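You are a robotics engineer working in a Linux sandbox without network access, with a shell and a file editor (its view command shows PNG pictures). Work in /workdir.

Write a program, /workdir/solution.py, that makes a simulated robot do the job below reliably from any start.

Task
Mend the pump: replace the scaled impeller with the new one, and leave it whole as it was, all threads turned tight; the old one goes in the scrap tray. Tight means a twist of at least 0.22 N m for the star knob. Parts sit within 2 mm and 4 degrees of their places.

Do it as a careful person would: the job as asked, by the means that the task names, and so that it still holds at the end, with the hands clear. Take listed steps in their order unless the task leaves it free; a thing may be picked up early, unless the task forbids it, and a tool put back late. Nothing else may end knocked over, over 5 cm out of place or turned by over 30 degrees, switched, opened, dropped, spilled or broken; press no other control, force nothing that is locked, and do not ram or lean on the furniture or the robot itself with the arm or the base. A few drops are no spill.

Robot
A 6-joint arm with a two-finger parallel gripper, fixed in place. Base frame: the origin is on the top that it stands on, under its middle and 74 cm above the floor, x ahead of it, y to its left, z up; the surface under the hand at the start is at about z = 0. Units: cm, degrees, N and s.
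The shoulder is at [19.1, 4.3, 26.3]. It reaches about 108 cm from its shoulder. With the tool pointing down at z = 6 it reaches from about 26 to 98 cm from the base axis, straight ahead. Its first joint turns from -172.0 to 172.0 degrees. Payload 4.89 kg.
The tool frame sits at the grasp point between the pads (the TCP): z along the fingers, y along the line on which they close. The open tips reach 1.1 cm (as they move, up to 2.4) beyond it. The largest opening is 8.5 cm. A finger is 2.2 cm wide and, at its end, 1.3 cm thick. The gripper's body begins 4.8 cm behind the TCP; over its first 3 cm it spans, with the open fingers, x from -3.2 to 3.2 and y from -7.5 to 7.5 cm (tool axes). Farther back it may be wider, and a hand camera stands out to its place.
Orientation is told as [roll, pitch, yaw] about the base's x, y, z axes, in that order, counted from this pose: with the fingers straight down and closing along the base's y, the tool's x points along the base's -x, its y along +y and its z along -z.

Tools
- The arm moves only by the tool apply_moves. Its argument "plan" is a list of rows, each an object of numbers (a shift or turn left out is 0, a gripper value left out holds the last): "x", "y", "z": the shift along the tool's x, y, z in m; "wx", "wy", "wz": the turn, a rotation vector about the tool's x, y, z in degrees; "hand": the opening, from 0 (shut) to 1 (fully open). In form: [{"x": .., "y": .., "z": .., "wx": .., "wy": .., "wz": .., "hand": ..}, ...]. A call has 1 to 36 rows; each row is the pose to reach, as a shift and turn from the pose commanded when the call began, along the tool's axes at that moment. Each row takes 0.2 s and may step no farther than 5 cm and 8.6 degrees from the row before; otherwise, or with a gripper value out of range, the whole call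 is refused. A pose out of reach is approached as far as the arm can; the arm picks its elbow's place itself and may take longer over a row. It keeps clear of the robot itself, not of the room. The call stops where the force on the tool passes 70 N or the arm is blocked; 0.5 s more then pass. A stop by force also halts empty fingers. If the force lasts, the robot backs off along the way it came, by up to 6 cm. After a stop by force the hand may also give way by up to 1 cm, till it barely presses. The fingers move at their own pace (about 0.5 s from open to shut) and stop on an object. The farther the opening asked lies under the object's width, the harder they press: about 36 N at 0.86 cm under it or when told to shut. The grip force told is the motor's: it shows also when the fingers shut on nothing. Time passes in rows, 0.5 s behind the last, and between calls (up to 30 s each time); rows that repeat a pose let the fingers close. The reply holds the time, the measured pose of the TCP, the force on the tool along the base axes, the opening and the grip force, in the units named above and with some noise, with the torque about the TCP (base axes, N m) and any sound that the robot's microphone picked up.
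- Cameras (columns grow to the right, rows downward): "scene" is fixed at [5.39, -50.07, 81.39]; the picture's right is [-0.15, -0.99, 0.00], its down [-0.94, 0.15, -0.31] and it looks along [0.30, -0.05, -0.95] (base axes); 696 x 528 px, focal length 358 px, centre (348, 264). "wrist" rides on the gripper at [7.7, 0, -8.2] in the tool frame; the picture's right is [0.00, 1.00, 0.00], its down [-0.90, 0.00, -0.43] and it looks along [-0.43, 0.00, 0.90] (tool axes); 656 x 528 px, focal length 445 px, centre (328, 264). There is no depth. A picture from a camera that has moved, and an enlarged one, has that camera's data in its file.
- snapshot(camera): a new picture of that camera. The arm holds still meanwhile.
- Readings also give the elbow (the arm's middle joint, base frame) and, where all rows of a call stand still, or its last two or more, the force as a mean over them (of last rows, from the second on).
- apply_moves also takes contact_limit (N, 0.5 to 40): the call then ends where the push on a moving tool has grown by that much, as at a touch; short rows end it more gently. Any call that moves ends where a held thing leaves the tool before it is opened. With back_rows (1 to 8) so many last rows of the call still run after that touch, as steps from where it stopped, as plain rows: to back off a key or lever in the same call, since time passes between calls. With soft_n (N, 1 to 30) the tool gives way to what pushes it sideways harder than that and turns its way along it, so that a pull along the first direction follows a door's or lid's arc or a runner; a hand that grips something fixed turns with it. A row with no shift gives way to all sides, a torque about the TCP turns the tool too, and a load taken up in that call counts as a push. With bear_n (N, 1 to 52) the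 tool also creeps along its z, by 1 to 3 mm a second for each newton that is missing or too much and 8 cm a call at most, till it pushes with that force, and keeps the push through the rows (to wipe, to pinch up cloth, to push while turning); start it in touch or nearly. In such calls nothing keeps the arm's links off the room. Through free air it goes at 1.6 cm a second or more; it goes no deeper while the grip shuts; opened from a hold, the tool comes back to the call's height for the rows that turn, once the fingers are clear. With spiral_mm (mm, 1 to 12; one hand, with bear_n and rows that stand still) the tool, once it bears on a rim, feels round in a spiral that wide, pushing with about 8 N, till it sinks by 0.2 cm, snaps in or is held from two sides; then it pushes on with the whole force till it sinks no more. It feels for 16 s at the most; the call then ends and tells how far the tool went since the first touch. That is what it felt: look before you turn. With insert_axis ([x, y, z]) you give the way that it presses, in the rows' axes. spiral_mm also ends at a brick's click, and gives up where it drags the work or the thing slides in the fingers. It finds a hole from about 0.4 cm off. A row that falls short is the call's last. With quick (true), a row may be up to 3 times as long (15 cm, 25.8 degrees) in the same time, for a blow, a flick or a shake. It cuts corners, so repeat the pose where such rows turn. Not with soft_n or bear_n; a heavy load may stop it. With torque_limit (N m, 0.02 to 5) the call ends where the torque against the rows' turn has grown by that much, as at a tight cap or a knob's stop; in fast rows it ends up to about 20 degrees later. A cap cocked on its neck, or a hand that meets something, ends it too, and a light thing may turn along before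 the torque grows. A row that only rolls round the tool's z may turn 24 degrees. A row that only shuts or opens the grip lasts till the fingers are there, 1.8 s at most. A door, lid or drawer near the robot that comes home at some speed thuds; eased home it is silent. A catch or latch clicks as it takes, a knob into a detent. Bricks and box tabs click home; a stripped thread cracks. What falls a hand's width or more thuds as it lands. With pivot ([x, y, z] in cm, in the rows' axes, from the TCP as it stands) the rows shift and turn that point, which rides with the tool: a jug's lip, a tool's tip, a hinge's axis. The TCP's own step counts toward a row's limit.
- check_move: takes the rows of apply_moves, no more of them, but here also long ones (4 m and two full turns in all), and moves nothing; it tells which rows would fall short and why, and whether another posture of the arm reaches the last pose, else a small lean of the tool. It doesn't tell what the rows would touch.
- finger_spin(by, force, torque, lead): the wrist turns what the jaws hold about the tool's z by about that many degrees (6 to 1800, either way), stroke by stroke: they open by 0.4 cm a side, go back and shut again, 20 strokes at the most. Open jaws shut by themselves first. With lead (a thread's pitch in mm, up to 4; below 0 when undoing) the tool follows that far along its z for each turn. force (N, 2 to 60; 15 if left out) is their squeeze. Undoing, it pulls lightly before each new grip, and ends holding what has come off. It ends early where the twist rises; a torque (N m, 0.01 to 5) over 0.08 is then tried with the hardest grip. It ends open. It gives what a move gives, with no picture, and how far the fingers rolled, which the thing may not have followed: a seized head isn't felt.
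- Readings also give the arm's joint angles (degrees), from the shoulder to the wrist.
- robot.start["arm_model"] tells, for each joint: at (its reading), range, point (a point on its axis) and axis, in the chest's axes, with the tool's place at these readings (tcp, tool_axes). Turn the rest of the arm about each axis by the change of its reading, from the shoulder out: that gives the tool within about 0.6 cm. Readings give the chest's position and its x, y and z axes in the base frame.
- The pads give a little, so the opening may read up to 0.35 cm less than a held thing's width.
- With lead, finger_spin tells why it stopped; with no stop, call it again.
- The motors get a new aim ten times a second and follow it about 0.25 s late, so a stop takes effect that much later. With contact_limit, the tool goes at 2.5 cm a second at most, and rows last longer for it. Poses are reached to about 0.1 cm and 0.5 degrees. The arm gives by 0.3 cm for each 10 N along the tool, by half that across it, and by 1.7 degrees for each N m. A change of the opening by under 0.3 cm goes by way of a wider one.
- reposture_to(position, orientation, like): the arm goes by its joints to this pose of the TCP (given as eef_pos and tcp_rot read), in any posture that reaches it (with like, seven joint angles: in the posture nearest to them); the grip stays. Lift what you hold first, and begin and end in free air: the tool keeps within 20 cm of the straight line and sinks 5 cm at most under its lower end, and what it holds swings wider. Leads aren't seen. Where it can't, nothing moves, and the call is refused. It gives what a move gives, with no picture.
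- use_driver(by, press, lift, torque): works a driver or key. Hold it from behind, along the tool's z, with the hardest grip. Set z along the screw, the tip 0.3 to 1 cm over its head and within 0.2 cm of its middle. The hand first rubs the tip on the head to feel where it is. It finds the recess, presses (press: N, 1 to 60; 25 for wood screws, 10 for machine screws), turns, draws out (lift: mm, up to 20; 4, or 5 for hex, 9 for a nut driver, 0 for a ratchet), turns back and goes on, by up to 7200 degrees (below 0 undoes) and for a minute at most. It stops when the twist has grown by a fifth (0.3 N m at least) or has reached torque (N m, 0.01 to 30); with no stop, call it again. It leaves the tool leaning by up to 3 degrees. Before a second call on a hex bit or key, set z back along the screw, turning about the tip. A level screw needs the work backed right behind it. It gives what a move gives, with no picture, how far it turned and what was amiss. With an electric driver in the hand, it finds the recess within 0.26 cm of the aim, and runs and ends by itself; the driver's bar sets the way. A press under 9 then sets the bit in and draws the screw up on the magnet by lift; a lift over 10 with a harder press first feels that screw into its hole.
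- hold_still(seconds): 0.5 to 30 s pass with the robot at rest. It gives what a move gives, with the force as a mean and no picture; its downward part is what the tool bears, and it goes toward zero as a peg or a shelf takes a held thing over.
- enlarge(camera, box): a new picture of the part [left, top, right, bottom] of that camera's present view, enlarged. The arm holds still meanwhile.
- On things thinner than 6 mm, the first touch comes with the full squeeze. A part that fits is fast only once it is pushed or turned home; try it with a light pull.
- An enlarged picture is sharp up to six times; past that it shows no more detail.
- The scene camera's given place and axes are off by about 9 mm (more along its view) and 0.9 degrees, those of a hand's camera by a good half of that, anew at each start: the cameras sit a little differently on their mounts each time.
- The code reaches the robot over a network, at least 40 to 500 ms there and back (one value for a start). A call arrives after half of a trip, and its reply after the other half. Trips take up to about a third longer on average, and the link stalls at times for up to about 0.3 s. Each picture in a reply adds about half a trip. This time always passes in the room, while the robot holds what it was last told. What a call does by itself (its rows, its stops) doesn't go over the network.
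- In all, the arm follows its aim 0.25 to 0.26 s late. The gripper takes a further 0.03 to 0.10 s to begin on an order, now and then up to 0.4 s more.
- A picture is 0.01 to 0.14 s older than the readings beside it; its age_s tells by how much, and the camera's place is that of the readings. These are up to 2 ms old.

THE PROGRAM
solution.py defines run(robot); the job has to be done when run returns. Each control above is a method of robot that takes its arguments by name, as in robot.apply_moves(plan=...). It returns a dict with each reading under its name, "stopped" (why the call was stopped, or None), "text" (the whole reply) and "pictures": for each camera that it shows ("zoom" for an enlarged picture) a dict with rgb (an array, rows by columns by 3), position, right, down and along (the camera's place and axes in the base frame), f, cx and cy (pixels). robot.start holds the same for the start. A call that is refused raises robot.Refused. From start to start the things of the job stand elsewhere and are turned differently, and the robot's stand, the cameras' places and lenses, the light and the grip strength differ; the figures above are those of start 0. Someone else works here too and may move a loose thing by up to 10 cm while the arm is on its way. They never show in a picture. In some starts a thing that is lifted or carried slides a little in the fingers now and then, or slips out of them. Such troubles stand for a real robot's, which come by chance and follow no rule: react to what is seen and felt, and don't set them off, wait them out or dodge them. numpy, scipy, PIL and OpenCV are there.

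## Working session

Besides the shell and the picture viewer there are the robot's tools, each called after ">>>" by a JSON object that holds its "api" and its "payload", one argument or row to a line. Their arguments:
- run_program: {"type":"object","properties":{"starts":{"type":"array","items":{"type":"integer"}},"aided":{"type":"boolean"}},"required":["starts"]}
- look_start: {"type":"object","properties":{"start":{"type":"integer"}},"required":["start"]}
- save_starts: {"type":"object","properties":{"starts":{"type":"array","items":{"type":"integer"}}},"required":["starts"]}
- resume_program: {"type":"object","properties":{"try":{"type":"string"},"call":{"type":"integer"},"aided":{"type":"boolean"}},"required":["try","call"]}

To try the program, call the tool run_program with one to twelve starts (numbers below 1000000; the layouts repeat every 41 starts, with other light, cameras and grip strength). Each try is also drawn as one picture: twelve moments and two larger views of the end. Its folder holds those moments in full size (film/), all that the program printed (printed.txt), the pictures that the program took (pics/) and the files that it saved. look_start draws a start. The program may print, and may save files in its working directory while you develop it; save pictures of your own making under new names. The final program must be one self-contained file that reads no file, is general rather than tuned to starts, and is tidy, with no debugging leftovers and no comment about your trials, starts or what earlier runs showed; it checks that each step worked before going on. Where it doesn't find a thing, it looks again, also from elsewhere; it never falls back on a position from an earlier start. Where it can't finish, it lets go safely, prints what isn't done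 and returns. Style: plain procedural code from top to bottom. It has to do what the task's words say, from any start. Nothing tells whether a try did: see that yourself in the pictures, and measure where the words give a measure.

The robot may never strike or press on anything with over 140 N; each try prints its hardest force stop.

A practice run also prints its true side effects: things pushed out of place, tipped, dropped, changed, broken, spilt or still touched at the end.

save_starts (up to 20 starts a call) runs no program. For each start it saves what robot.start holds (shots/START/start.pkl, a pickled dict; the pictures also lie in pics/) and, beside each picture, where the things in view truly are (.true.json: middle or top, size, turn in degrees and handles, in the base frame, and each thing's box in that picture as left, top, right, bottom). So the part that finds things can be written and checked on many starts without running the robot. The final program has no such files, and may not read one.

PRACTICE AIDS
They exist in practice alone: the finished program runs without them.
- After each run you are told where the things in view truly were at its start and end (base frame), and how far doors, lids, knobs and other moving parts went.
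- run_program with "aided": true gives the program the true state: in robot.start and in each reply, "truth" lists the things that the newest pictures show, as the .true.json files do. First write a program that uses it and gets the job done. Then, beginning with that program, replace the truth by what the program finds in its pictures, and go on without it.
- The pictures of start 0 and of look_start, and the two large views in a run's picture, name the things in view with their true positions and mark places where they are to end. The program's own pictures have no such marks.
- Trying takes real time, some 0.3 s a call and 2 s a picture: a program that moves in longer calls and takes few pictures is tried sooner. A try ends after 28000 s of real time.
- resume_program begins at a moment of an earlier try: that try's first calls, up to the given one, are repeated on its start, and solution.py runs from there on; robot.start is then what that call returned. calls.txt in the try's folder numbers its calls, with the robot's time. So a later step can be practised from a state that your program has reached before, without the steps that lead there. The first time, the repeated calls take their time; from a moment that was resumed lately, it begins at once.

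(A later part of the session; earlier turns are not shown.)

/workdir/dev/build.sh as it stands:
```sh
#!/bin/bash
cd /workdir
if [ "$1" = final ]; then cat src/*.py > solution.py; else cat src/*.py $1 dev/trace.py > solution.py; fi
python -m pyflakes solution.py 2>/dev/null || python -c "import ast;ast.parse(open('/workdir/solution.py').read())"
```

```bash
cd /workdir; cat src/c_motion.py src/d_finding.py
```

```text
# ---------------------------------------------------------------- moving the arm

def take_reading(job, reply):
    job.reading = reply
    job.hand = (np.array(reply["eef_pos"], float),
                Rotation.from_euler("xyz", reply["tcp_rot"], degrees=True).as_matrix())
    return reply


def heading(job, point):
    """The first joint's angle when the wrist is over this point."""
    x, y = point[:2] - job.base
    return np.degrees(np.arctan2(y, x) - np.arcsin(min(1.0, WRIST_OFFSET / np.hypot(x, y))))


def wrist_angle(job, pose):
    return wrap(heading(job, place(pose, HAND_LENGTH * UP)) - yaw_of(pose[1]))


def arm_points(job, pose):
    """For a pose of the hand: points along the middle of the arm, from the forearm's end to the elbow and the hand."""
    wrist = place(pose, HAND_LENGTH * UP)
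    side = yawed(heading(job, wrist))[:, 1]
    knuckle = wrist - WRIST_LENGTH * unit(np.cross(side, pose[1][:, 2]))
    arm_end = knuckle - WRIST_OFFSET * side
    span = job.shoulder - arm_end
    elbow = arm_end + (span + unit(np.cross(side, span)) * np.sqrt(max(0, ARM_LENGTH ** 2 - span @ span))) / 2
    return np.vstack([np.linspace(arm_end, elbow, 9), np.linspace(arm_end - 4 * side, knuckle, 4),
                      np.linspace(knuckle, wrist, 3)])


def within_reach(job, pose):
    """The pose, moved towards or away from the base as far as the arm needs to get there."""
    x, y, z = place(pose, HAND_LENGTH * UP) - at_height(job.base, HAND_LENGTH)
    nearest = 24 + 17 * ramp(np.degrees(np.arctan2(y, x)), 45, 58) * ramp(z, 5, 28)
    span = arm_points(job, pose)[0] - job.shoulder
    spare = np.sqrt(max(0, ARM_LENGTH ** 2 - span[2] ** 2)) - np.hypot(*span[:2])
    return pose[0] + unit(np.array([x, y, 0])) * np.clip(0, nearest - np.hypot(x, y), spare), pose[1]


def hand_points(width, opening):
    """Points on the fingers, the gripper's body and the camera, in the hand's frame."""
    tip, inner = -tip_reach(width), opening / 2
    sides = np.array([[-1], [1]])
    return np.vstack([box_corners((-1.1, 0, 1.1), (sides * [inner, inner + 1.3]).ravel(), tip + np.arange(4)),
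                      box_corners((-2.2, 2.2), (sides * [inner, inner + 3.8]).ravel(), (tip + 4.2,)),
                      box_corners((-4, 0, 4), (-inner - 4.2, -3, 0, 3, inner + 4.2), (4.4,)),
                      box_corners((-10.8, -8.5, -6, 7.2), (-3, 0, 3), (6.6,)),
                      rim(14, 5.5, count=8), rim(20, 7, count=8)])


def standing_things(job):
    return [thing for thing in job.things if thing is not job.held and not thing.lost]


def gaps_of(job, pose, hull):
    """How far the points of a hull on the hand, and those of the arm, stay from the table and from all that is on it."""
    points = np.vstack([place(pose, hull), arm_points(job, pose)])
    bulks = job.fixtures + [(thing.shape["bulk"], thing.pose) for thing in standing_things(job)]
    gaps = np.minimum.reduce([points[:, 2]] + [distance_to(bulk, where, points) for bulk, where in bulks])
    return gaps - ARM_RADIUS * (np.arange(len(points)) >= len(hull))


def send(job, poses, opening=None, **options):
    """Move the hand through poses in one call and keep track of the commanded pose. True if it fell short."""
    rows = []
    for pose in poses:
        shift, rotation = compose(inverse(job.aim), pose)
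        values = np.r_[TOOL_AXES @ shift / 100, TOOL_AXES @ turn_of(rotation)]
        rows.append(dict(zip(("x", "y", "z", "wx", "wy", "wz"), values.tolist())))
        if opening is not None:
            rows[-1]["hand"] = float(np.clip(opening / WIDEST, 0, 1))
    reply = take_reading(job, job.robot.apply_moves(plan=rows, **options))
    goal, stopped = poses[-1], reply["stopped"] or ""
    miss, twist = job.hand[0] - goal[0], turn_of(job.hand[1] @ goal[1].T)
    astray = np.linalg.norm(miss) > 0.5 or np.linalg.norm(twist) > 2
    job.aim = job.hand if stopped or astray else (goal[0] + miss / 3, turn(twist / 3) @ goal[1])
    if job.held and ("left the tool" in stopped or reply["grip_width"] < job.width - 0.8):
        thing, job.held = job.held, None
        thing.pose, thing.lost = compose(job.hand, job.grasp), True
        set_fingers(job, job.width + 1)
        raise RuntimeError(f"the {thing.shape['name']} has slipped out of the fingers")
    return bool(stopped) or astray and "out of reach" in reply["text"]


def follow(job, poses, **options):
    """Move along a path of any length. True if it fell short."""
    return any(send(job, poses[first:first + 30], **options) for first in range(0, len(poses), 30))


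def line(start, goal, step=4.0):
    """Even steps from one pose to another."""
    shift, twist = goal[0] - start[0], turn_of(goal[1] @ start[1].T)
    count = int(max(np.linalg.norm(shift) / step, np.linalg.norm(twist) / 7.5)) + 1
    return [(start[0] + shift * k / count, turn(twist * k / count) @ start[1]) for k in range(1, count + 1)]


def sweep(job, start, goal):
    """Eased steps round the front of the base, with the wrist staying between its stops."""
    ends = []
    for position, rotation in (start, goal):
        x, y = position[:2] - job.base
        ends.append(np.r_[np.hypot(x, y), np.arctan2(y, x), position[2], wrist_angle(job, (position, rotation)),
                          turn_of(rotation @ yawed(-yaw_of(rotation)))])

    def pose_at(share):
        radius, bearing, z, wrist, *lean = ends[0] + share * (ends[1] - ends[0])
        position = np.r_[job.base + radius * np.array([np.cos(bearing), np.sin(bearing)]), z]
        position, leaning = within_reach(job, (position, turn(lean)))
        return position, leaning @ yawed(heading(job, position + HAND_LENGTH * leaning[:, 2]) - wrist)

    rough = [pose_at(share) for share in np.linspace(0, 1, 61)]
    fastest = max(max(np.linalg.norm(b[0] - a[0]) / 4.0, angle_between(a[1], b[1]) / 7.5) for a, b in zip(rough, rough[1:]))
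    shares = np.linspace(0, 1, int(60 * 1.5 * fastest) + 2)[1:]
    return [pose_at(share) for share in shares ** 2 * (3 - 2 * shares)]


def glide(job, goal, **options):
    """Move straight through free air."""
    if follow(job, line(job.aim, goal), **options):
        raise RuntimeError("the arm was stopped on its way")


def touch(job, goal, limit=4.0):
    """Move straight and slowly. True if something was touched on the way."""
    return follow(job, line(job.aim, goal, 0.5), contact_limit=limit)


def settle(job, goal):
    """Bring the measured position of the hand onto the goal, against the play in the joints."""
    for tolerance in (0, 0.04, 0.05, 0.06, 0.08):
        if apart(job.hand[0], goal[0]) < tolerance:
            return
        if tolerance:
            job.aim = (job.hand[0], goal[1])
        glide(job, goal)


def travel(job, goal, opening=None):
    """Rise till the arm, the hand and its load pass over everything, go across, and end over the goal or at it."""
    hull = hand_points(0, WIDEST)
    if job.held:
        hull = np.vstack([hull, place(job.grasp, job.held.shape["solids"][:, :, ::6]).reshape(-1, 3)])
    top = max([STUD_TOP] + [place(thing.pose, thing.shape["solids"])[..., 2].max() for thing in standing_things(job)])
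    hang = -min((hull @ rotation[2]).min() for rotation in (job.aim[1], LEVEL, goal[1]))
    routes = []
    for extra in range(0, 21, 4):
        height = max(top + hang + 2.2, goal[0][2]) + extra
        start = within_reach(job, (at_height(job.aim[0], max(height, job.aim[0][2])), job.aim[1]))
        across = sweep(job, start, (at_height(goal[0], height), goal[1]))
        crowding = max(0, 1 - min(gaps_of(job, pose, hull).min() for pose in across))
        routes.append((crowding + extra / 20, [job.aim] + line(job.aim, start, 2.5) + across))
        if not crowding:
            break
    path = min(routes, key=lambda route: route[0])[1]
    if follow(job, path[1:], opening=opening):
        reached = np.argmin([np.linalg.norm(pose[0] - job.hand[0]) + angle_between(pose[1], job.hand[1]) for pose in path])
        follow(job, line(job.aim, path[max(0, reached - 3)], 2.0))
        raise RuntimeError("the arm was stopped on its way")


def back_off(job, distance=4.5):
    glide(job, within_reach(job, backed(job.aim, distance)))


def set_fingers(job, opening):
    send(job, [job.aim], opening)
    return job.reading["grip_width"]


def hand_for(job, angles):
    """The hand's pose for these joint angles."""
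    model = job.robot.start["arm_model"]
    position, rotation = np.array(model["tcp"]), np.array(model["tool_axes"]).T
    for point, axis, change in reversed(list(zip(model["point"], model["axis"], angles - np.array(model["at"])))):
        swing = turn(change * np.array(axis))
        position, rotation = point + swing @ (position - point), swing @ rotation
    chest = (np.array(job.reading["chest position"]), np.array(job.reading["chest axes"]).T)
    return compose(chest, (position, rotation @ TOOL_AXES))


def take_working_posture(job):
    """If the arm leans backwards over its base, swing it clear of the camera's pole and bring it over the top."""
    for _ in range(3):
        if abs(wrap(job.reading["joint angles"][0] - heading(job, job.hand[0]))) < 30:
            return
        swing = yawed(-35 * np.sign(job.hand[0][1]))
        travel(job, (at_height(job.base, 50) + swing @ at_height(job.hand[0][:2] - job.base, 0), swing @ job.hand[1]))
        for first in job.reading["joint angles"][0] * np.array([0.7, 0.5, 0.3, 0.9]):
            like = np.array([first, -5, 0, 80, 75, 90, first])
            position, rotation = hand_for(job, like)
            orientation = Rotation.from_matrix(rotation).as_euler("xyz", degrees=True)
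            try:
                take_reading(job, job.robot.reposture_to(position=position.tolist(), orientation=orientation.tolist(),
                                                         like=like.tolist()))
            except job.robot.Refused:
                continue
            job.aim = job.hand
            return
    raise RuntimeError("the arm could not be brought into its working posture")


# ---------------------------------------------------------------- finding things

def look(job, past_load=True):
    """A view from the hand's camera. What the hand holds is left out of it, unless that is to be looked at."""
    view = view_of(job.robot.snapshot(camera="wrist")["pictures"]["wrist"], job.mount, job.reading["grip_width"])
    if job.held and past_load:
        for slid in (0, -1.5):
            for solid in place(compose(view["hand"], raised(job.grasp, slid)), job.held.shape["solids"]):
                hide(view, solid)
    return view


def overhead(job, point, height, wrist=None):
    """The hand pointing down over a point, with the wrist at this angle or as it is."""
    wrist = np.clip(wrist_angle(job, job.aim), -WRIST_RANGE, WRIST_RANGE) if wrist is None else wrist
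    return at_height(point, height), yawed(heading(job, point) - wrist)


def judge_pump(view, guess):
    """How well the pump fits near a guess, and the cover's pose there."""
    pose = search_pump(view, guess[0], 4, 0.3)[0][1]
    return np.mean(pump_marks(view, pose)[0]), pose


def pump_in_scene(job):
    view = view_of(job.robot.snapshot(camera="scene")["pictures"]["scene"])
    rows, columns = view["clear"].shape
    results = []
    for _, guess in search_pump(view, at_height(job.base + [25, 0], 0), 95, 0.7, count=3):
        pixels = project(view, guess[0] + box_corners((-14, 14), (-14, 14), (2,)))
        box = np.clip(np.r_[pixels.min(0), pixels.max(0)], 0, [columns, rows] * 2).astype(int)
        if min(box[2:] - box[:2]) > 30:
            zoom = job.robot.enlarge(camera="scene", box=box.tolist())["pictures"]["zoom"]
            results.append(judge_pump(view_of(zoom), guess))
    return best_of(results)


def find_pump(job):
    """A rough pose of the cover on the pump, from the scene camera or else from the hand's."""
    quality, pose = pump_in_scene(job)
    for bearing in np.radians([0, -35, -70, -105, 35, 70]):
        if quality > PUMP_MATCH:
            break
        travel(job, overhead(job, job.base + 45 * np.array([np.cos(bearing), np.sin(bearing)]), 50, 0))
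        view = look(job)
        quality, pose = best_of([judge_pump(view, guess) for _, guess in search_pump(view, job.hand[0], 55, 0.6, 3)]
                                + [pump_in_scene(job)])
    if quality <= PUMP_MATCH:
        raise RuntimeError("the pump was not found")
    return pose


def measure_pump(job, views, guess):
    """Solve for the pump's pose and for how the hand's camera sits on its mount, from views all round."""
    marks = np.array([[0, 0, PUMP_TOP]] + [[x, 0, KNOB_SEAT + KNOB["height"]] for x in (-STUD_X, STUD_X)])
    sightings = []
    for view in views:
        position, rotation = search_pump(view, guess[0], 5, 0.3)[0][1]
        yaw = yaw_of(guess[1]) + wrap(yaw_of(rotation) - yaw_of(guess[1]), 180)
        sightings += [(view["picture"], mark, project(view, top)) for mark, quality, top
                      in zip(marks, *pump_marks(view, (position, yawed(yaw)))) if quality > 0.45]

    def pump(values):
        return at_height(values[6:8], 0), yawed(values[8])

    def misses(values):
        return np.concatenate([project(camera_of(picture, values[:6]), place(pump(values), mark)) - pixel
                               for picture, mark, pixel in sightings] + [values[:6]])

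    solution = least_squares(misses, np.r_[job.mount, guess[0][:2], yaw_of(guess[1])], loss="soft_l1", f_scale=0.5)
    if len(sightings) < 2 * len(views) or np.median(abs(solution.fun)) > 0.8:
        raise RuntimeError("the pump could not be measured")
    job.mount, job.pump = solution.x[:6], pump(solution.x)


def survey(job):
    """Look at the pump and the table round it from above."""
    guess = find_pump(job)
    views = []
    for wrist, height, side in ((-135, 40, 5), (-45, 40, -5), (45, 40, 5), (135, 40, -5), (90, 25, 0), (-90, 25, 0)):
        position, rotation = overhead(job, guess[0], height, wrist)
        travel(job, (position + side * rotation[:, 1], rotation), WIDEST)
        views.append(look(job))
    measure_pump(job, views, guess)
    views = [view_of(view["picture"], job.mount, WIDEST) for view in views[:4]]
    job.grid = level_grid(job.pump[0], 60, 1.0)
    wood, seen = np.sum([plan_of(view, view["wood"], job.grid, 0)[:2] for view in views], axis=0)
    nearest_seen = tuple(distance_transform_edt(seen < 0.5, return_distances=False, return_indices=True))
    job.table = cv2.medianBlur((wood > 0.45 * seen)[nearest_seen].astype(np.uint8), 3) > 0
    job.table |= apart(job.grid, job.pump[0]) < 13
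    score, leaflet = search_leaflet(views, job.grid)
    job.fixtures = [(PUMP_BULK, job.pump), (STAND_BULK, (np.zeros(3), LEVEL))]
    if score > PART_MATCH:
        job.fixtures.append((LEAFLET_BULK + WALL_BULK, leaflet))
    job.things = job.knobs + [job.cover, job.old, job.new, job.tray]
    for thing in job.things:
        thing.pose = job.pump if thing.lost else seat_of(job, thing)
    for thing in (job.tray, job.new):
        quality, pose = best_of(result for view in views for result in sightings(job, view, thing, 45, upright=True))
        if quality > PART_MATCH:
            thing.pose, thing.lost = pose, False
        else:
            find(job, thing)
        job.table |= apart(job.grid, thing.pose[0]) < thing.shape["radius"] + 3


def seat_of(job, thing):
    return compose(job.pump, (thing.seat, LEVEL))


def on_grid(job, layer, points):
    return sample(layer.astype(np.float32), np.atleast_2d(points)[:, :2] - job.grid[0, 0, :2])


def sightings(job, view, thing, radius, upright=False):
    """The (quality, pose) of all that may be this thing, on the table near its last place or on top of the pump."""
    shape, last = thing.shape, middle(thing.shape, thing.pose)
    found = search_shape(view, shape, at_height(last, 0.1), radius, (0,) if upright else shape["rests"], 0.2)
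    found = [(quality, pose) for quality, pose in found if apart(middle(shape, pose), job.pump[0]) > 5.5]
    if not upright and thing is not job.tray and apart(last, job.pump[0]) < radius + PUMP_RADIUS:
        tilts = shape["rests"] + (() if shape["repeat"] else (30, 95))
        found += search_shape(view, shape, at_height(job.pump[0], PUMP_DECK), 7.5, tilts, 1.0)
        found += [refitted(view, shape, raised(seat_of(job, thing), height), 0.3, 0.4) for height in (0, 0.6)]
    off_table = distance_transform_edt(~job.table)
    twins = [middle(shape, other.pose) for other in standing_things(job) if other is not thing and other.shape is shape]
    return [(quality, pose) for quality, pose in found
            if quality > PART_MATCH and on_grid(job, off_table, middle(shape, pose))[0] < shape["radius"] + 1
            and all(np.linalg.norm(middle(shape, pose) - twin) > 2.5 for twin in twins)]


def refitted(view, shape, pose, slack, lift):
    """The (quality, pose) of a shape close to a known pose; the quality is 0 if something else is there."""
    askew = 2 < tilt_of(pose[1]) < 178
    quality, found = fit_resting(view, shape, pose, slack, lift, 4 if askew else 0.1)
    near = abs(found[0][2] - pose[0][2]) < 0.9 and has_its_colour(view, shape, found)
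    return quality * near, found


def spot(job, view, thing, radius):
    """Note the pose of a thing if this view shows it near its last place. If not, it counts as lost."""
    quality, pose = (0, None) if thing.lost else refitted(view, thing.shape, thing.pose, 1.0, 0.2)
    if quality < SURE_MATCH:
        quality, pose = best_of([(quality, pose)] + sightings(job, view, thing, radius))
    thing.lost = quality <= PART_MATCH
    if not thing.lost:
        thing.pose = pose
    return not thing.lost


def handy(job, points):
    """Whether the hand can work freely at these places of the table."""
    bearing = np.degrees(np.arctan2(points[..., 1] - job.base[1], points[..., 0] - job.base[0]))
    radius = apart(points, job.base)
    return (radius > 34 + 9 * ramp(bearing, 40, 55)) & (radius < 85) & (bearing > -92) & (bearing < 110)


def look_closely(job, thing):
    """Look at the place where a thing is thought to be, with the camera clear of the pump. True if it is there."""
    point = middle(thing.shape, thing.pose)
    height = point[2] + 8 + 2 * thing.shape["radius"]
    views = [overhead(job, point, height, wrist) for wrist in range(-150, 151, 30)]
    travel(job, max(views, key=lambda pose: min(apart(place(pose, CAMERA_AT), job.pump[0]), apart(point, job.pump[0]) + 2)
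                    - angle_between(pose[1], job.aim[1]) / 100), None if job.held else WIDEST)
    return spot(job, look(job), thing, 5)


def find(job, thing):
    """If a thing is lost, look for it from higher and higher, and then from all round the pump."""
    last, decoys = thing.pose, []
    ring = [job.pump[0] + yawed(angle) @ [22, 0, 0] for angle in range(0, 360, 60)]
    for point, height, wrist in ([(last[0], 32, None), (last[0], 40, -90), (last[0], 40, 90)]
                                 + [(point, 40, wrist) for point in ring if handy(job, point) for wrist in (-90, 90)]):
        if not thing.lost:
            return
        travel(job, overhead(job, point, height, wrist), None if job.held else WIDEST)
        thing.pose = (point, LEVEL)
        for _, pose in sorted(sightings(job, look(job), thing, height), key=lambda result: -result[0]):
            if thing.lost and all(np.linalg.norm(pose[0] - decoy) > 3 for decoy in decoys):
                thing.pose = pose
                decoys.append(pose[0])
                look_closely(job, thing)
    if thing.lost:
        thing.pose = last
        raise RuntimeError(f"the {thing.shape['name']} was not found")


# ---------------------------------------------------------------- room to work in



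def strain(job, pose, width, opening):
    """How awkward a pose of the hand is, and the way to it: crowded, leaning, hard to reach, or tried in vain before."""
    hull, wrist = hand_points(width, opening), wrist_angle(job, pose)
    cost = (tilt_of(pose[1]) / 50) ** 2 + abs(wrist - wrist_angle(job, job.aim)) / 1000
    cost += ramp(abs(wrist), 120, WRIST_RANGE) / 2 + 1000 * (abs(wrist) > WRIST_RANGE)
    for weight, near in ((1, pose), (0.25, backed(pose, APPROACH))):
        gaps = gaps_of(job, near, hull)
        cost += weight * (3 * np.maximum(0, 0.15 - gaps).sum() + np.maximum(0, 2 - gaps).sum() / 100
                          + 5 * apart(within_reach(job, near)[0], near[0]))
    return cost + sum(np.linalg.norm(tried[0] - pose[0]) < 2 and angle_between(tried[1], pose[1]) < 25
                      for tried in job.tried)


def parking_place(job, thing):
    """A bare place on the table, near the pump, with room for the thing and the arm. The cover has first choice."""
    shape, from_pump = thing.shape, apart(job.grid, job.pump[0])
    taken = [(middle(other.shape, other.pose), other.shape["radius"]) for other in standing_things(job) if other is not thing]
    taken.append((job.pump[0], PUMP_RADIUS + 1.5))
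    if shape is KNOB and min(job.cover.pose[0][2], job.old.pose[0][2]) > IMPELLER_SEAT - 1:
        taken.append((parking_place(job, job.cover), COVER["radius"]))
    from_edge = distance_transform_edt(np.pad(job.table, 1))[1:-1, 1:-1]
    room = np.minimum.reduce([from_edge] + [apart(job.grid, point) - radius for point, radius in taken])
    scores = np.minimum(room, max(4.0, shape["radius"]) + 3) + np.minimum(from_edge, 15) / 4 - from_pump / 12
    scores[~handy(job, job.grid) | (room < shape["radius"])] = -9
    places = [(score - 3 * min(strain(job, overhead(job, point, shape["hold"], wrist), shape["width"], shape["width"] + 2.2)
                               for wrist in (-90, 0, 90)), point)
              for score, (point, _) in peaks(scores[None], [LEVEL], job.grid, 0, 40, 3) if score > -9]
    if not places:
        raise RuntimeError(f"there is no room to put the {shape['name']} down")
    return best_of(places)[1]


def is_bare(job, view, point, radius):
    """Whether the view shows nothing but table round this point. What else it shows there is noted."""
    wood, seen, _ = plan_of(view, view["wood"], job.grid, 0)
    taken = cv2.medianBlur((seen - wood > 0.5).astype(np.uint8), 3) > 0
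    job.table &= ~(taken & (apart(job.grid, point) < radius))
    return not taken[apart(job.grid, point) < radius].any()
```

```bash
cd /workdir; cat src/e_handling.py src/f_job.py
```

```text
# ---------------------------------------------------------------- picking up and putting down

def grasps(thing):
    """The ways to hold a thing as it lies: a standing knob by its flats, the cover along its ears."""
    shape, (position, rotation) = thing.shape, thing.pose
    spins = range(shape["repeat"] // 2, 360, shape["repeat"] or 15)
    if 30 < tilt_of(rotation) < 150 and shape is not COVER:
        rotation = yawed(np.degrees(np.arctan2(rotation[1, 2], rotation[0, 2]))) @ turn([0, tilt_of(rotation), 0])
        spins = range(0, 360, 30)
    ways = [((shape["hold"] * UP, LEVEL), shape["width"], 0)]
    ways += [(backed((height * UP, turn([0, slant, 0])), 1.4), width, slant)
             for height, width, slants in shape["grips"] for slant in slants]
    found = [SimpleNamespace(hand=compose((position, rotation @ yawed(spin)), hand), width=width, slant=slant)
             for spin in spins for hand, width, slant in ways]
    return [grasp for grasp in found if tilt_of(grasp.hand[1]) < MOST_LEAN]


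def choose_grasp(job, thing):
    """The grasp with the least strain and slant."""
    options = grasps(thing)
    if not options:
        raise RuntimeError(f"the {thing.shape['name']} cannot be held as it lies")
    return min(options, key=lambda grasp: strain(job, grasp.hand, grasp.width, grasp.width + 2.2)
               + abs(grasp.slant) / 35 + 0.7 * (grasp.slant != 0))


def same_grasp(thing, grasp):
    """The grasp that is nearest to an earlier one, for the pose that the thing is now known to have."""
    return min(grasps(thing), key=lambda other: (other.width != grasp.width, angle_between(other.hand[1], grasp.hand[1])
                                                 + abs(other.slant - grasp.slant)), default=grasp)


def refit(job, thing, slack=0.7, lift=0.1):
    """Measure a thing again, close to where it is thought to be. If it is not there, it counts as lost."""
    quality, pose = refitted(look(job), thing.shape, thing.pose, slack, lift)
    thing.lost = quality < PART_MATCH
    if not thing.lost:
        thing.pose = pose
    return not thing.lost


def reach_round(job, thing):
    """Bring the open fingers round a thing, looking at it on the way. Gives the grasp, or None if that failed."""
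    grasp = choose_grasp(job, thing)
    job.tried.append(grasp.hand)
    travel(job, backed(grasp.hand, APPROACH), grasp.width + 2.2)
    for distance in (APPROACH, 4, 0):
        blocked = touch(job, within_reach(job, backed(grasp.hand, distance)), 5)
        seen = not blocked and (spot(job, look(job), thing, 14) if distance == APPROACH else refit(job, thing))
        planned, grasp = grasp, same_grasp(thing, grasp)
        if not seen or np.linalg.norm(grasp.hand[0] - planned.hand[0]) > (2 if distance else 0.8):
            back_off(job, APPROACH - distance + blocked)
            return None
    touch(job, grasp.hand, 8)
    return grasp


def check_grip(job):
    """Measure how the held thing sits in the hand; it may have slid or tipped between the pads. True if it was seen."""
    shape, view = job.held.shape, look(job, past_load=False)
    view.update(origin=place(inverse(view["hand"]), view["origin"]), axes=view["axes"] @ view["hand"][1])
    spin = 10 if shape["repeat"] and tilt_of(job.grasp[1]) < 10 else 0.1
    freedom = (0.5, 0.15, 0.5, 1, 6, spin)
    quality, grasp = best_of(fit(view, shape, (job.grasp[0], job.grasp[1] @ yawed(angle)), freedom)
                             for angle in ((0, 30) if shape is KNOB else (0,)))
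    if quality < 0.62:
        quality, grasp = best_of([(quality, grasp)] + [
            fit(view, shape, nudged(job.grasp, shape, np.array([x, 0, z, 0, tip, 0])), freedom, (14, 9, 6, 4, 2, 2))
            for x in (-0.6, 0, 0.6) for z in (0, -0.7, -1.4, -2.1) for tip in (-12, 0, 12)])
    if quality < PART_MATCH:
        return False
    if tilt_of(grasp[1].T @ job.grasp[1]) < 1.5:
        untipped = job.grasp[1] @ yawed(yaw_of(job.grasp[1].T @ grasp[1]))
        grasp = fit(view, shape, (grasp[0], untipped), (0.5, 0.15, 0.5, 0.02, 0.02, spin), (5, 3, 2))[1]
    job.grasp = grasp
    return True


def take_hold(job, thing, width):
    """Shut the fingers on the thing that they are round."""
    job.width = set_fingers(job, 0)
    if abs(job.width - width) > 0.45:
        thing.lost = True
        set_fingers(job, max(width, job.width) + 1.6)
        back_off(job)
        raise RuntimeError(f"the fingers did not get hold of the {thing.shape['name']}")
    job.held, job.grasp = thing, compose(inverse(job.hand), thing.pose)


def draw_up(job):
    """Lift the held thing a little. If it sticks or stays behind, it is set back."""
    thing, start, grasp = job.held, job.aim, job.grasp
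    stuck = touch(job, raised(start, 2.5), 15)
    seen = check_grip(job)
    if stuck or np.linalg.norm(job.grasp[0] - grasp[0]) > 0.8 or not seen and tilt_of(grasp[1]) < 10:
        touch(job, start)
        let_go(job)
        thing.lost = True
        raise RuntimeError(f"the {thing.shape['name']} does not come up with the fingers")
    outward = at_height(middle(thing.shape, thing.pose) - job.pump[0], 0)
    shortfall = PUMP_RADIUS + min(thing.shape["radius"], 5) - np.linalg.norm(outward)
    if shortfall > 0 and lowest(thing.shape, thing.pose) < 3:
        touch(job, (job.aim[0] + 2 * UP + shortfall * unit(outward), job.aim[1]))


def take(job, thing):
    """Take a loose thing in the best way that it allows, wherever it is by now."""
    for _ in range(6):
        find(job, thing)
        grasp = reach_round(job, thing)
        if grasp:
            take_hold(job, thing, grasp.width)
            draw_up(job)
            job.tried.clear()
            return
    raise RuntimeError(f"the {thing.shape['name']} could not be picked up")


def holding_at(job, pose):
    """The pose of the hand that brings the held thing to this pose."""
    return compose(pose, inverse(job.grasp))


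def strain_holding(job, pose):
    return strain(job, holding_at(job, pose), job.width, job.width + 1.6)


def let_go(job):
    """Open the fingers a little and draw them back, clear of the thing."""
    thing, job.held = job.held, None
    if thing:
        position, rotation = compose(job.hand, job.grasp)
        thing.pose = (position, yawed(yaw_of(rotation)) if tilt_of(rotation) < 5 else rotation)
    set_fingers(job, job.reading["grip_width"] + 1.6)
    back_off(job)


def carry_over(job, point):
    """Carry the held thing over a point, as near to upright as the hand can lean. Gives the pose that it is to take."""
    slant, axis = tilt_of(job.grasp[1]), unit(np.cross(job.grasp[1][:, 2], UP))
    poses = [resting(job.held.shape, yawed(yaw) @ turn(share * min(slant, MOST_LEAN) * axis) @ job.grasp[1], point)
             for share in ((1, 0.8, 0.5, 0) if slant > 10 else (1,)) for yaw in range(0, 360, 15)]
    goal = min(poses, key=lambda pose: strain_holding(job, pose) + tilt_of(pose[1]) / 8)
    job.tried.append(holding_at(job, goal))
    travel(job, holding_at(job, goal))
    return goal


def set_down(job, goal):
    """Lower the held thing to its goal and let go of it. False if it came to rest on something else."""
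    thing, floor = job.held, lowest(job.held.shape, goal)
    glide(job, holding_at(job, raised(goal, 9.0)))
    if not touch(job, holding_at(job, raised(goal, -1.0))):
        return False
    if lowest(thing.shape, compose(job.hand, job.grasp)) - floor > 0.5:
        check_grip(job)
    if lowest(thing.shape, compose(job.hand, job.grasp)) - floor > 0.8:
        return False
    let_go(job)
    job.tried.clear()
    spot(job, look(job), thing, 8)
    return True


def park(job):
    """Put the held thing on a bare place of the table."""
    thing = job.held
    for _ in range(6):
        point = parking_place(job, thing)
        goal = carry_over(job, point)
        if is_bare(job, look(job), point, max(3.0, thing.shape["radius"] - 1)):
            if set_down(job, goal):
                return
            job.table &= apart(job.grid, point) > 3
    raise RuntimeError(f"the {thing.shape['name']} could not be put down")


def pick_up(job, thing):
    """Take a loose thing by its top. If it lies on its side or in a tight place, stand it up in the open first."""
    for _ in range(6):
        take(job, thing)
        if tilt_of(job.grasp[1]) < (6 if thing.shape is KNOB else 20):
            return
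        park(job)
    raise RuntimeError(f"the {thing.shape['name']} could not be stood up")


# ---------------------------------------------------------------- work on the pump

def height_on_seat(job, part):
    """How far above its seat a part is; infinite if it is not straight over it."""
    position, rotation = compose(inverse(seat_of(job, part)), part.pose)
    turned = part.shape is COVER and abs(wrap(yaw_of(rotation), 180)) > 4
    return np.inf if part.lost or turned or np.hypot(*position[:2]) > 0.4 or tilt_of(rotation) > 4 else position[2]


def in_tray(job, part):
    x, y, _ = place(inverse(job.tray.pose), middle(part.shape, part.pose))
    return not part.lost and abs(x) < TRAY_INSIDE[0] - 1 and abs(y) < TRAY_INSIDE[1] - 1 and lowest(part.shape, part.pose) < 1.2


def put_aside(job, part):
    """Stand a loose part on the table, clear of the pump."""
    for _ in range(6):
        if not job.held:
            find(job, part)
            upright = tilt_of(part.pose[1]) < 5 and part.pose[0][2] < 0.8
            if upright and apart(part.pose[0], job.pump[0]) > PUMP_RADIUS + 2 and not in_tray(job, part):
                return
            take(job, part)
        park(job)
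    raise RuntimeError(f"the {part.shape['name']} could not be put aside")


def spin(job, by, **options):
    """Turn a knob by strokes of the fingers. Gives why that ended early, or an empty text."""
    reply = take_reading(job, job.robot.finger_spin(by=by, force=30, lead=PITCH if by > 0 else -PITCH, **options))
    job.aim = job.hand
    return reply["stopped"] or ""


def measure_knob(job, knob):
    if not refit(job, knob, 0.1, 0.4) or height_on_seat(job, knob) > 1.3:
        knob.lost = True
        back_off(job)
        raise RuntimeError("a star knob is not on its stud")


def centre_on_knob(job, knob):
    """Measure how high a knob is on its stud, and set the open fingers straight round it again."""
    measure_knob(job, knob)
    glide(job, (knob.pose[0] + KNOB["hold"] * UP, yawed(yaw_of(job.hand[1]))))


def across_studs(job, position):
    """The hand at a position, turned so that its fingers close across the line of the studs."""
    return min(((position, job.pump[1] @ yawed(angle)) for angle in (0, 180)),
               key=lambda pose: strain(job, pose, KNOB["width"], KNOB["width"] + 1.6))


def reach_knob(job, knob):
    over = SimpleNamespace(hand=across_studs(job, knob.pose[0] + KNOB["hold"] * UP), width=KNOB["width"], slant=0)
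    travel(job, over.hand, KNOB["width"] + 1.6)
    measure_knob(job, knob)
    if touch(job, same_grasp(knob, over).hand, 5):
        raise RuntimeError("a star knob could not be reached")
    centre_on_knob(job, knob)


def unscrew(job, knob):
    find(job, knob)
    if height_on_seat(job, knob) < 1.3:
        reach_knob(job, knob)
        for calls_left in range(8, -1, -1):
            if "come off" in spin(job, -1800):
                break
            centre_on_knob(job, knob)
            if not calls_left:
                raise RuntimeError("a star knob does not come off")
        knob.pose = (job.hand[0] - KNOB["hold"] * UP, job.hand[1] @ yawed(30))
        take_hold(job, knob, KNOB["width"])
        draw_up(job)
    put_aside(job, knob)


def scrap(job, old):
    for _ in range(6):
        if not job.held:
            find(job, old)
            if in_tray(job, old):
                return
            take(job, old)
        last = job.tray.pose[0]
        goal = carry_over(job, at_height(last, TRAY_FLOOR))
        if spot(job, look(job), job.tray, 14) and apart(last, job.tray.pose[0]) < 1.5:
            set_down(job, goal)
        find(job, job.tray)
    raise RuntimeError("the scaled impeller could not be put in the tray")


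def foot_height(job):
    return compose(job.hand, job.grasp)[0][2]


def insert(job, foot, entry):
    """Set the held part down over its seat till its foot is at this height. It meets its guide when the foot is at entry."""
    part = job.held
    position = at_height(seat_of(job, part)[0], foot)
    if part.shape is COVER:
        goal = min(((position, job.pump[1] @ yawed(angle)) for angle in (0, 180)), key=lambda pose: strain_holding(job, pose))
    else:
        goal = (position, yawed(yaw_of(across_studs(job, position + part.shape["hold"] * UP)[1] @ job.grasp[1])))
    above = holding_at(job, raised(goal, entry - foot + 0.3))
    travel(job, above)
    if touch(job, above) and not (check_grip(job) and foot_height(job) < entry + 0.4):
        raise RuntimeError(f"something is in the way of the {part.shape['name']}")
    settle(job, holding_at(job, raised(goal, entry - foot + 0.3)))
    for push in (4, 12):
        touch(job, raised(job.aim, foot - foot_height(job) - 0.8), push)
        if foot_height(job) < foot + 0.2 or check_grip(job) and foot_height(job) < foot + 0.2:
            return
    send(job, [job.aim] * 3, bear_n=10, spiral_mm=4, insert_axis=(TOOL_AXES @ -job.aim[1][2]).tolist())
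    job.aim = job.hand
    if foot_height(job) > foot + 0.2:
        raise RuntimeError(f"the {part.shape['name']} does not go into its place")


def fit_part(job, part):
    """Put the new impeller on its shaft, or the cover on its studs."""
    find(job, part)
    if height_on_seat(job, part) > 0.3:
        pick_up(job, part)
        insert(job, part.seat[2], part.entry)
        let_go(job)
        spot(job, look(job), part, 8)
    if height_on_seat(job, part) > 0.3:
        raise RuntimeError(f"the {part.shape['name']} does not sit in its place")


def screw_on(job, knob):
    """Turn a knob down until, twice in a row, it sits on the cover and takes the full torque."""
    find(job, knob)
    if height_on_seat(job, knob) < 1.3:
        reach_knob(job, knob)
    else:
        pick_up(job, knob)
        insert(job, THREAD_START, knob.entry)
        knob.pose, job.held = (compose(job.hand, job.grasp)[0], LEVEL), None
    was_tight = False
    for _ in range(8):
        tight = "torque" in spin(job, 1800, torque=TIGHT)
        centre_on_knob(job, knob)
        if tight and height_on_seat(job, knob) > 0.2:
            break
        if tight and was_tight:
            let_go(job)
            return
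        was_tight = tight
    let_go(job)
    unscrew(job, knob)
    raise RuntimeError("a star knob does not go down on its thread")


def inspect(job, old):
    """See that the pump is whole, and that the scaled impeller lies in the tray."""
    travel(job, overhead(job, job.pump[0], 25), WIDEST)
    view = look(job)
    for part in [job.cover] + job.knobs:
        if not spot(job, view, part, 8) or height_on_seat(job, part) > 0.4:
            raise RuntimeError(f"the {part.shape['name']} is not in its place")
    for thing in (job.tray, old):
        look_closely(job, thing)
        find(job, thing)
    scrap(job, old)


# ---------------------------------------------------------------- the job

def new_job(robot):
    job = SimpleNamespace(robot=robot, mount=np.zeros(6), held=None, things=[], fixtures=[], tried=[])
    take_reading(job, robot.start)
    job.aim = job.hand
    job.base = np.array(robot.start["chest position"][:2]) + robot.start["arm_model"]["point"][0][:2]
    job.shoulder = at_height(job.base, robot.start["chest position"][2])
    job.knobs = [SimpleNamespace(shape=KNOB, seat=np.array([x, 0, KNOB_SEAT]), entry=STUD_TOP, lost=False)
                 for x in (-STUD_X, STUD_X)]
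    job.cover = SimpleNamespace(shape=COVER, seat=COVER_SEAT * UP, entry=STUD_TOP - 0.7, lost=False)
    job.old = SimpleNamespace(shape=SCALED, seat=IMPELLER_SEAT * UP, lost=False)
    job.new = SimpleNamespace(shape=IMPELLER, seat=IMPELLER_SEAT * UP, entry=STUD_TOP - 1.5, lost=True)
    job.tray = SimpleNamespace(shape=TRAY, lost=True)
    return job


def prepare(job, _):
    take_working_posture(job)
    survey(job)


def carry_out(job, step, thing):
    """Do a step. After a mishap, put down what is held and take the step up again from how things are."""
    for tries_left in range(5, -1, -1):
        try:
            if job.held:
                touch(job, raised(job.aim, 2.5), 20)
                park(job)
            return step(job, thing)
        except (RuntimeError, job.robot.Refused):
            if not tries_left:
                raise


def leave_off(job):
    """Put down what is still held, on a bare place or else right below, and lift the open hand clear."""
    with suppress(RuntimeError, job.robot.Refused):
        if job.held:
            park(job)
    with suppress(RuntimeError, job.robot.Refused):
        if job.held:
            touch(job, raised(job.aim, -job.aim[0][2]))
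            let_go(job)
        travel(job, (at_height(job.aim[0], 35), yawed(yaw_of(job.aim[1]))), WIDEST)


def run(robot):
    job = new_job(robot)
    steps = [("find the pump and its parts", prepare, None),
             ("take off the first knob", unscrew, job.knobs[0]),
             ("take off the second knob", unscrew, job.knobs[1]),
             ("take off the cover", put_aside, job.cover),
             ("put the scaled impeller in the tray", scrap, job.old),
             ("fit the new impeller", fit_part, job.new),
             ("put the cover back", fit_part, job.cover),
             ("tighten the first knob", screw_on, job.knobs[0]),
             ("tighten the second knob", screw_on, job.knobs[1]),
             ("see that all is in its place", inspect, job.old)]
    for index, (_, step, thing) in enumerate(steps):
        try:
            carry_out(job, step, thing)
        except (RuntimeError, robot.Refused) as error:
            if step is scrap and job.old.lost:
                continue
            print(f"Stopped, because {error}. Not done: {'; '.join(words for words, _, _ in steps[index:])}.")
            break
    else:
        print("The pump is mended.")
    leave_off(job)
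```

```bash
cd /workdir; cat dev/trace.py dev/x5.py dev/lib.py dev/cases.py dev/ed.py dev/show.py; cat dev/L dev/E
```

```text
# ---- development tracing (not part of the final program)
import time as _time, traceback as _tb, functools as _ft
_F = {}
def _log(*a):
    print(*a, file=_F['f'], flush=True)
def _fmt(v):
    if isinstance(v, SimpleNamespace):
        return 'job' if hasattr(v, 'robot') else v.shape['name'] if hasattr(v, 'shape') else 'G%s w%.1f s%d' % (_fmt(v.hand), v.width, v.slant)
        return 'view' if 'smooth' in v else v.get('name', 'dict')
    if isinstance(v, tuple) and len(v) == 2 and isinstance(v[0], np.ndarray) and isinstance(v[1], np.ndarray) and v[1].shape == (3, 3):
        return '(%.2f %.2f %.2f y%.1f t%.1f@%.0f)' % (*v[0], yaw_of(v[1]), tilt_of(v[1]), np.degrees(np.arctan2(v[1][1, 2], v[1][0, 2])))
    if isinstance(v, np.ndarray):
        return str(np.round(v, 2).tolist()) if v.size < 12 else 'arr'
    if isinstance(v, (list, tuple)):
        return '[' + ' '.join(map(_fmt, v)) + ']' if len(v) < 7 else 'list%d' % len(v)
    if isinstance(v, (float, np.floating)):
        return '%.2f' % v
    return str(v)
def _traced(name, f):
    def g(*a, **k):
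        _F['d'] += 1
        if a and hasattr(a[0], 'robot'): _F['job'] = a[0]
        pre = '  ' * _F['d']
        was_lost = name == 'find' and a[1].lost
        if name in _LOUD or was_lost: _log(pre + '>' + name, *[_fmt(x) for x in a if _fmt(x) != 'job'])
        try:
            r = f(*a, **k)
        except Exception as e:
            _log(pre + '!' + name, repr(e)); raise
        finally:
            _F['d'] -= 1
        extra = ''
        job = a[0] if a and isinstance(a[0], SimpleNamespace) else None
        if name == 'check_grip': extra = 'q%.2f grasp=' % _F['b'] + _fmt(job.grasp) + ' part=' + _fmt(compose(job.hand, job.grasp))
        if name == 'find' and not was_lost: return r
        if name == 'sightings': r_ = sorted(r, key=lambda x: -x[0]); _log(pre + '<sightings', len(r), _fmt(r_[:3])); return r
        if name == 'refitted': _F['q'] = r[0]; return r
        if name == 'best_of': _F['b'] = r[0]; return r
        if name in ('refit', 'spot', 'find'): extra = 'q%.2f pose=' % _F.get('q', 0) + _fmt([x for x in a if hasattr(x, 'shape') and isinstance(x, SimpleNamespace)][0].pose)
        if name == 'pump_marks': r_ = r; _log(pre + '<marks', _fmt(r[0])); return r
        if name == 'measure_pump': extra = _fmt(job.mount) + _fmt(job.pump)
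        if name == 'settle': extra = 'hand=' + _fmt(job.hand)
        _log(pre + '<' + name, *([] if name in _LOUD else [_fmt(x) for x in a if _fmt(x) not in ('job', 'view')]), '->', _fmt(r), extra)
        return r
    return g
_LOUD = 'survey unscrew scrap fit_part screw_on pick_up put_aside take park insert inspect'.split()
for _n in _LOUD + 'measure_pump find refit refitted best_of spot check_grip sightings settle set_down is_bare parking_place choose_grasp carry_over take_hold draw_up'.split():
    if _n in globals(): globals()[_n] = _traced(_n, globals()[_n])
class _Proxy:
    def __init__(s, robot):
        s._r = robot; s.start = robot.start; s.Refused = robot.Refused; s.n = 0; s.count = None; s.truth = {}
    def __getattr__(s, name):
        def call(**k):
            s.n += 1
            j = _F.get('job')
            if name == 'apply_moves' and j is not None and 'DROP' in globals():
                if j.held is None: s.count = None
                elif not all('hand' in row for row in k['plan']):
                    if s.count is None: s.count = DROP(j)
                    n = len(k['plan'])
                    if s.count < n and 'bear_n' not in k:
                        i = int(s.count); plan = [dict(r) for r in k['plan'][:i + 3]]
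                        while len(plan) < i + 5: plan.append(dict(plan[-1]))
                        plan[i]['hand'] = (j.width + 1.0) / 8.5; plan[i + 4]['hand'] = 0.0
                        plan += [dict(plan[-1]), dict(plan[-1])]
                        k = dict(plan=plan[:36]); _log('INJECT', j.held.shape['name'], 'row', i, 'of', n); s.count = 1e9
                    s.count -= n
            r = getattr(s._r, name)(**k)
            pre = '  ' * (_F['d'] + 1) + '#%d %s' % (s.n, name[:5])
            if 'eef_pos' in r:
                known = ('clock', 'eef_pos', 'tcp_rot', 'force', 'torque', 'grip_width', 'gripper_force', 'joint angles', 'elbow', 'chest', 'joints allow', 'mean force')
                _log(pre, len(k.get('plan', [])), {a: b for a, b in k.items() if a != 'plan'} or '', 't%.0f' % r['clock'], r['eef_pos'], r['tcp_rot'], 'F', r['force'], 'Tz', r['torque'][2], 'w', r['grip_width'], 'j7', r['joint angles'][6],
                     ' | '.join(l[:110] for l in r['text'].split('\n') if not l.startswith(known)))
            else:
                if k.get('camera') == 'wrist':
                    _F['w'] = _F.get('w', 0) + 1
                    if 'job' in _F:
                        import pickle, os, gzip
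                        os.makedirs('st', exist_ok=True)
                        j = _F['job']
                        pickle.dump({a: b for a, b in vars(j).items() if a not in ('robot', 'grid', 'reading')} | {'reading': {a: b for a, b in j.reading.items() if a != 'pictures'}, 'truth': r.get('truth')}, gzip.open('st/%d.pkl' % _F['w'], 'wb'))
                _log(pre, k.get('camera'), 'w%d' % _F.get('w', 0))
            seen = []
            for t in r.get('truth') or []:
                if 'centre' in t:
                    line = '%s %s y%s t%s z%s' % (t['name'], t['centre'][:2], t['yaw'], t.get('tilt'), t['foot_top_z'][0])
                    if line not in s.truth: seen.append(line)
                    s.truth[line] = 1
            if seen: _log('      TRUE', ' ; '.join(seen))
            return r
        return call
_run = run
def run(robot):
    _F['f'] = open('log.txt', 'w'); _F['d'] = 0
    try:
        _run(_Proxy(robot))
    except Exception:
        _log(_tb.format_exc()); print(_tb.format_exc()[-300:])

_rng = None; _seen = {}
def DROP(job):
    global _rng
    if _rng is None: _rng = np.random.default_rng(int(abs(sum(job.robot.start['eef_pos'])) * 1000) + SEED)
    on_pump = job.held.pose[0][2] > 5 and apart(job.held.pose[0], job.pump[0]) < 8
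    key = (id(job.held), job.old.pose[0][2] > 5 and apart(job.old.pose[0], job.pump[0]) < 2)
    _seen[key] = _seen.get(key, 0) + 1
    if _seen[key] > 1 or _rng.random() > RATE[job.held.shape['name']]: return 1e9
    return _rng.uniform(6, 36)
SEED = 1
RATE = {'star knob': 0.6, 'cover': 0.5, 'new impeller': 0.6, 'scaled impeller': 0.8}
import sys; sys.path.insert(0,'/workdir/dev')
from util import *
for _f in sorted(glob.glob('/workdir/src/*.py')): exec(compile(open(_f).read(),_f,'exec'))
np.set_printoptions(precision=2,suppress=True,linewidth=200)
def draw(view,items,crop=None,scale=1):
    im=view['picture']['rgb'].copy(); im=(im*(0.6+0.4*view['clear'][...,None])).astype(np.uint8)
    im=cv2.resize(im,None,fx=scale,fy=scale,interpolation=cv2.INTER_CUBIC); us=[]
    for shape,pose in items:
        P,n=outline(view,shape,pose); u=(project(view,place(pose,P))+0.5)*scale-0.5; us.append(u)
        for q in u: cv2.circle(im,tuple(np.round(q).astype(int)),1 if scale>1 else 0,(0,255,0),-1)
    if crop:
        u=np.vstack(us); c=(u.min(0)+u.max(0))/2 if len(u) else np.array([300,300]); im=cv2.getRectSubPix(im,(crop,crop),(float(round(c[0])),float(round(c[1]))))
    return im
import gzip
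def state(run,k):
    """job and view at wrist snapshot k of a traced run"""
    d=pickle.load(gzip.open(f'/workdir/runs/{run}/st/{k}.pkl')); job=SimpleNamespace(**d)
    if hasattr(job,'pump'): job.grid=level_grid(job.pump[0],60,1.0)
    names={s['name']:s for s in (KNOB,COVER,IMPELLER,SCALED,TRAY)}
    for t in job.knobs+[job.cover,job.old,job.new,job.tray]: t.shape=names[t.shape['name']]
    fs=[f for f in sorted(glob.glob(f'/workdir/runs/{run}/pics/*wrist.png'),key=lambda f:int(os.path.basename(f).split('_')[0]))]
    pic=load(fs[k]); job.robot=SimpleNamespace(snapshot=lambda camera:{'pictures':{'wrist':pic}})
    return job,look(job)
# collect (run,k,thing index,true centre,tilt,visible) for snapshots where the hand is empty
import sys; sys.path.insert(0,'/workdir/dev')
from lib import *
NAMES={'star knob':'star knob','pump cover':'cover','new impeller':'new impeller','scaled impeller':'scaled impeller'}
cases=[]
for run in sorted(sum([glob.glob('/workdir/runs/%s*'%r) for r in sys.argv[1:]],[])):
    run=os.path.basename(run); last={}
    for k in range(7,len(glob.glob(f'/workdir/runs/{run}/st/*'))+1):
        d=pickle.load(gzip.open(f'/workdir/runs/{run}/st/{k}.pkl'))
        things=d['knobs']+[d['cover'],d['old'],d['new']]
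        if d['held'] is not None: continue
        for i,t in enumerate(things):
            tr=[x for x in d['truth'] or [] if NAMES.get(x['name'])==t.shape['name'] and 'centre' in x]
            if i<2:
                o=things[1-i]; tr=[x for x in tr if np.linalg.norm(middle(KNOB,o.pose)-x['centre'])>2 or o.lost]
            odd=tr and tr[0]['tilt']>10
            if t.lost or odd: cases.append((run,k,i,tr[0] if tr else None))
pickle.dump(cases,open('/tmp/cases.pkl','wb'))
import collections
print(collections.Counter((c[2],c[3] and int(round(c[3]['tilt'],-1))) for c in cases))
def sub(f,a,b):
    f='/workdir/src/'+f; s=open(f).read(); assert s.count(a)==1,(f,s.count(a),a); open(f,'w').write(s.replace(a,b))
def fn(f,name,new):
    """replace a top-level function"""
    import re
    f='/workdir/src/'+f; s=open(f).read()
    m=re.search(r'^def %s\(.*?(?=^\n\n(?:def |# -)|\Z)'%name,s,re.S|re.M); assert m,name
    s=s[:m.start()]+(new.strip('\n')+'\n' if new.strip() else '')+s[m.end():]
    if not new.strip(): s=s.replace('\n\n\n\n\n','\n\n\n')
    open(f,'w').write(s)
import sys; sys.path.insert(0,'/workdir/dev')
from lib import *
ims=[]
for a in sys.argv[2:]:
    run,ks=a.split(':')
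    for k in ks.split(','):
        job,view=state(run,int(k)); im=view['picture']['rgb'].copy(); cv2.putText(im,f'{run[4:]} w{k}',(5,20),0,0.7,(255,255,0),2); ims.append(im)
grid(ims,int(sys.argv[1]),'/tmp/m.png',W=min(656,1920//int(sys.argv[1])))
#!/bin/bash
# L run [from-pattern] [n] [width]: condensed log
f=/workdir/runs/$1/log.txt
grep -v "^ *File\|^    [a-z~^]\|snaps\|<search_upright\|<marks" $f | sed -e 's/^ *//; s/contact_limit/cl/; s/stopped in row/STOP/; s/the force on the tool changed by as much.*/touch/; s/, / /g; s/ apply / /' | awk -v p="$2" 'p==""||f||$0~p{f=1;print}' | head -${3:-60} | cut -c1-${4:-170}
#!/bin/bash
# events of a run
for d in /workdir/runs/$1*; do echo "== $(basename $d)"; awk '/INJECT/{print NR": "$0; n=2; next} /left the tool/&&!inj{print NR": SLIP"; n=1} n>0&&/TRUE/{sub(/^ */,""); print "     "$0; n--} /^  !|leant/{sub(/^ */,""); print NR": "substr($0,1,'${2:-110}')}' $d/log.txt | uniq -f1 -c | sed 's/^ *1 //' | cut -c1-200; done
```

```bash
cd /workdir; dev/build.sh final; wc solution.py; tail -3 solution.py
```

```text
 1337  7977 64348 solution.py
    else:
        print("The pump is mended.")
    leave_off(job)
```

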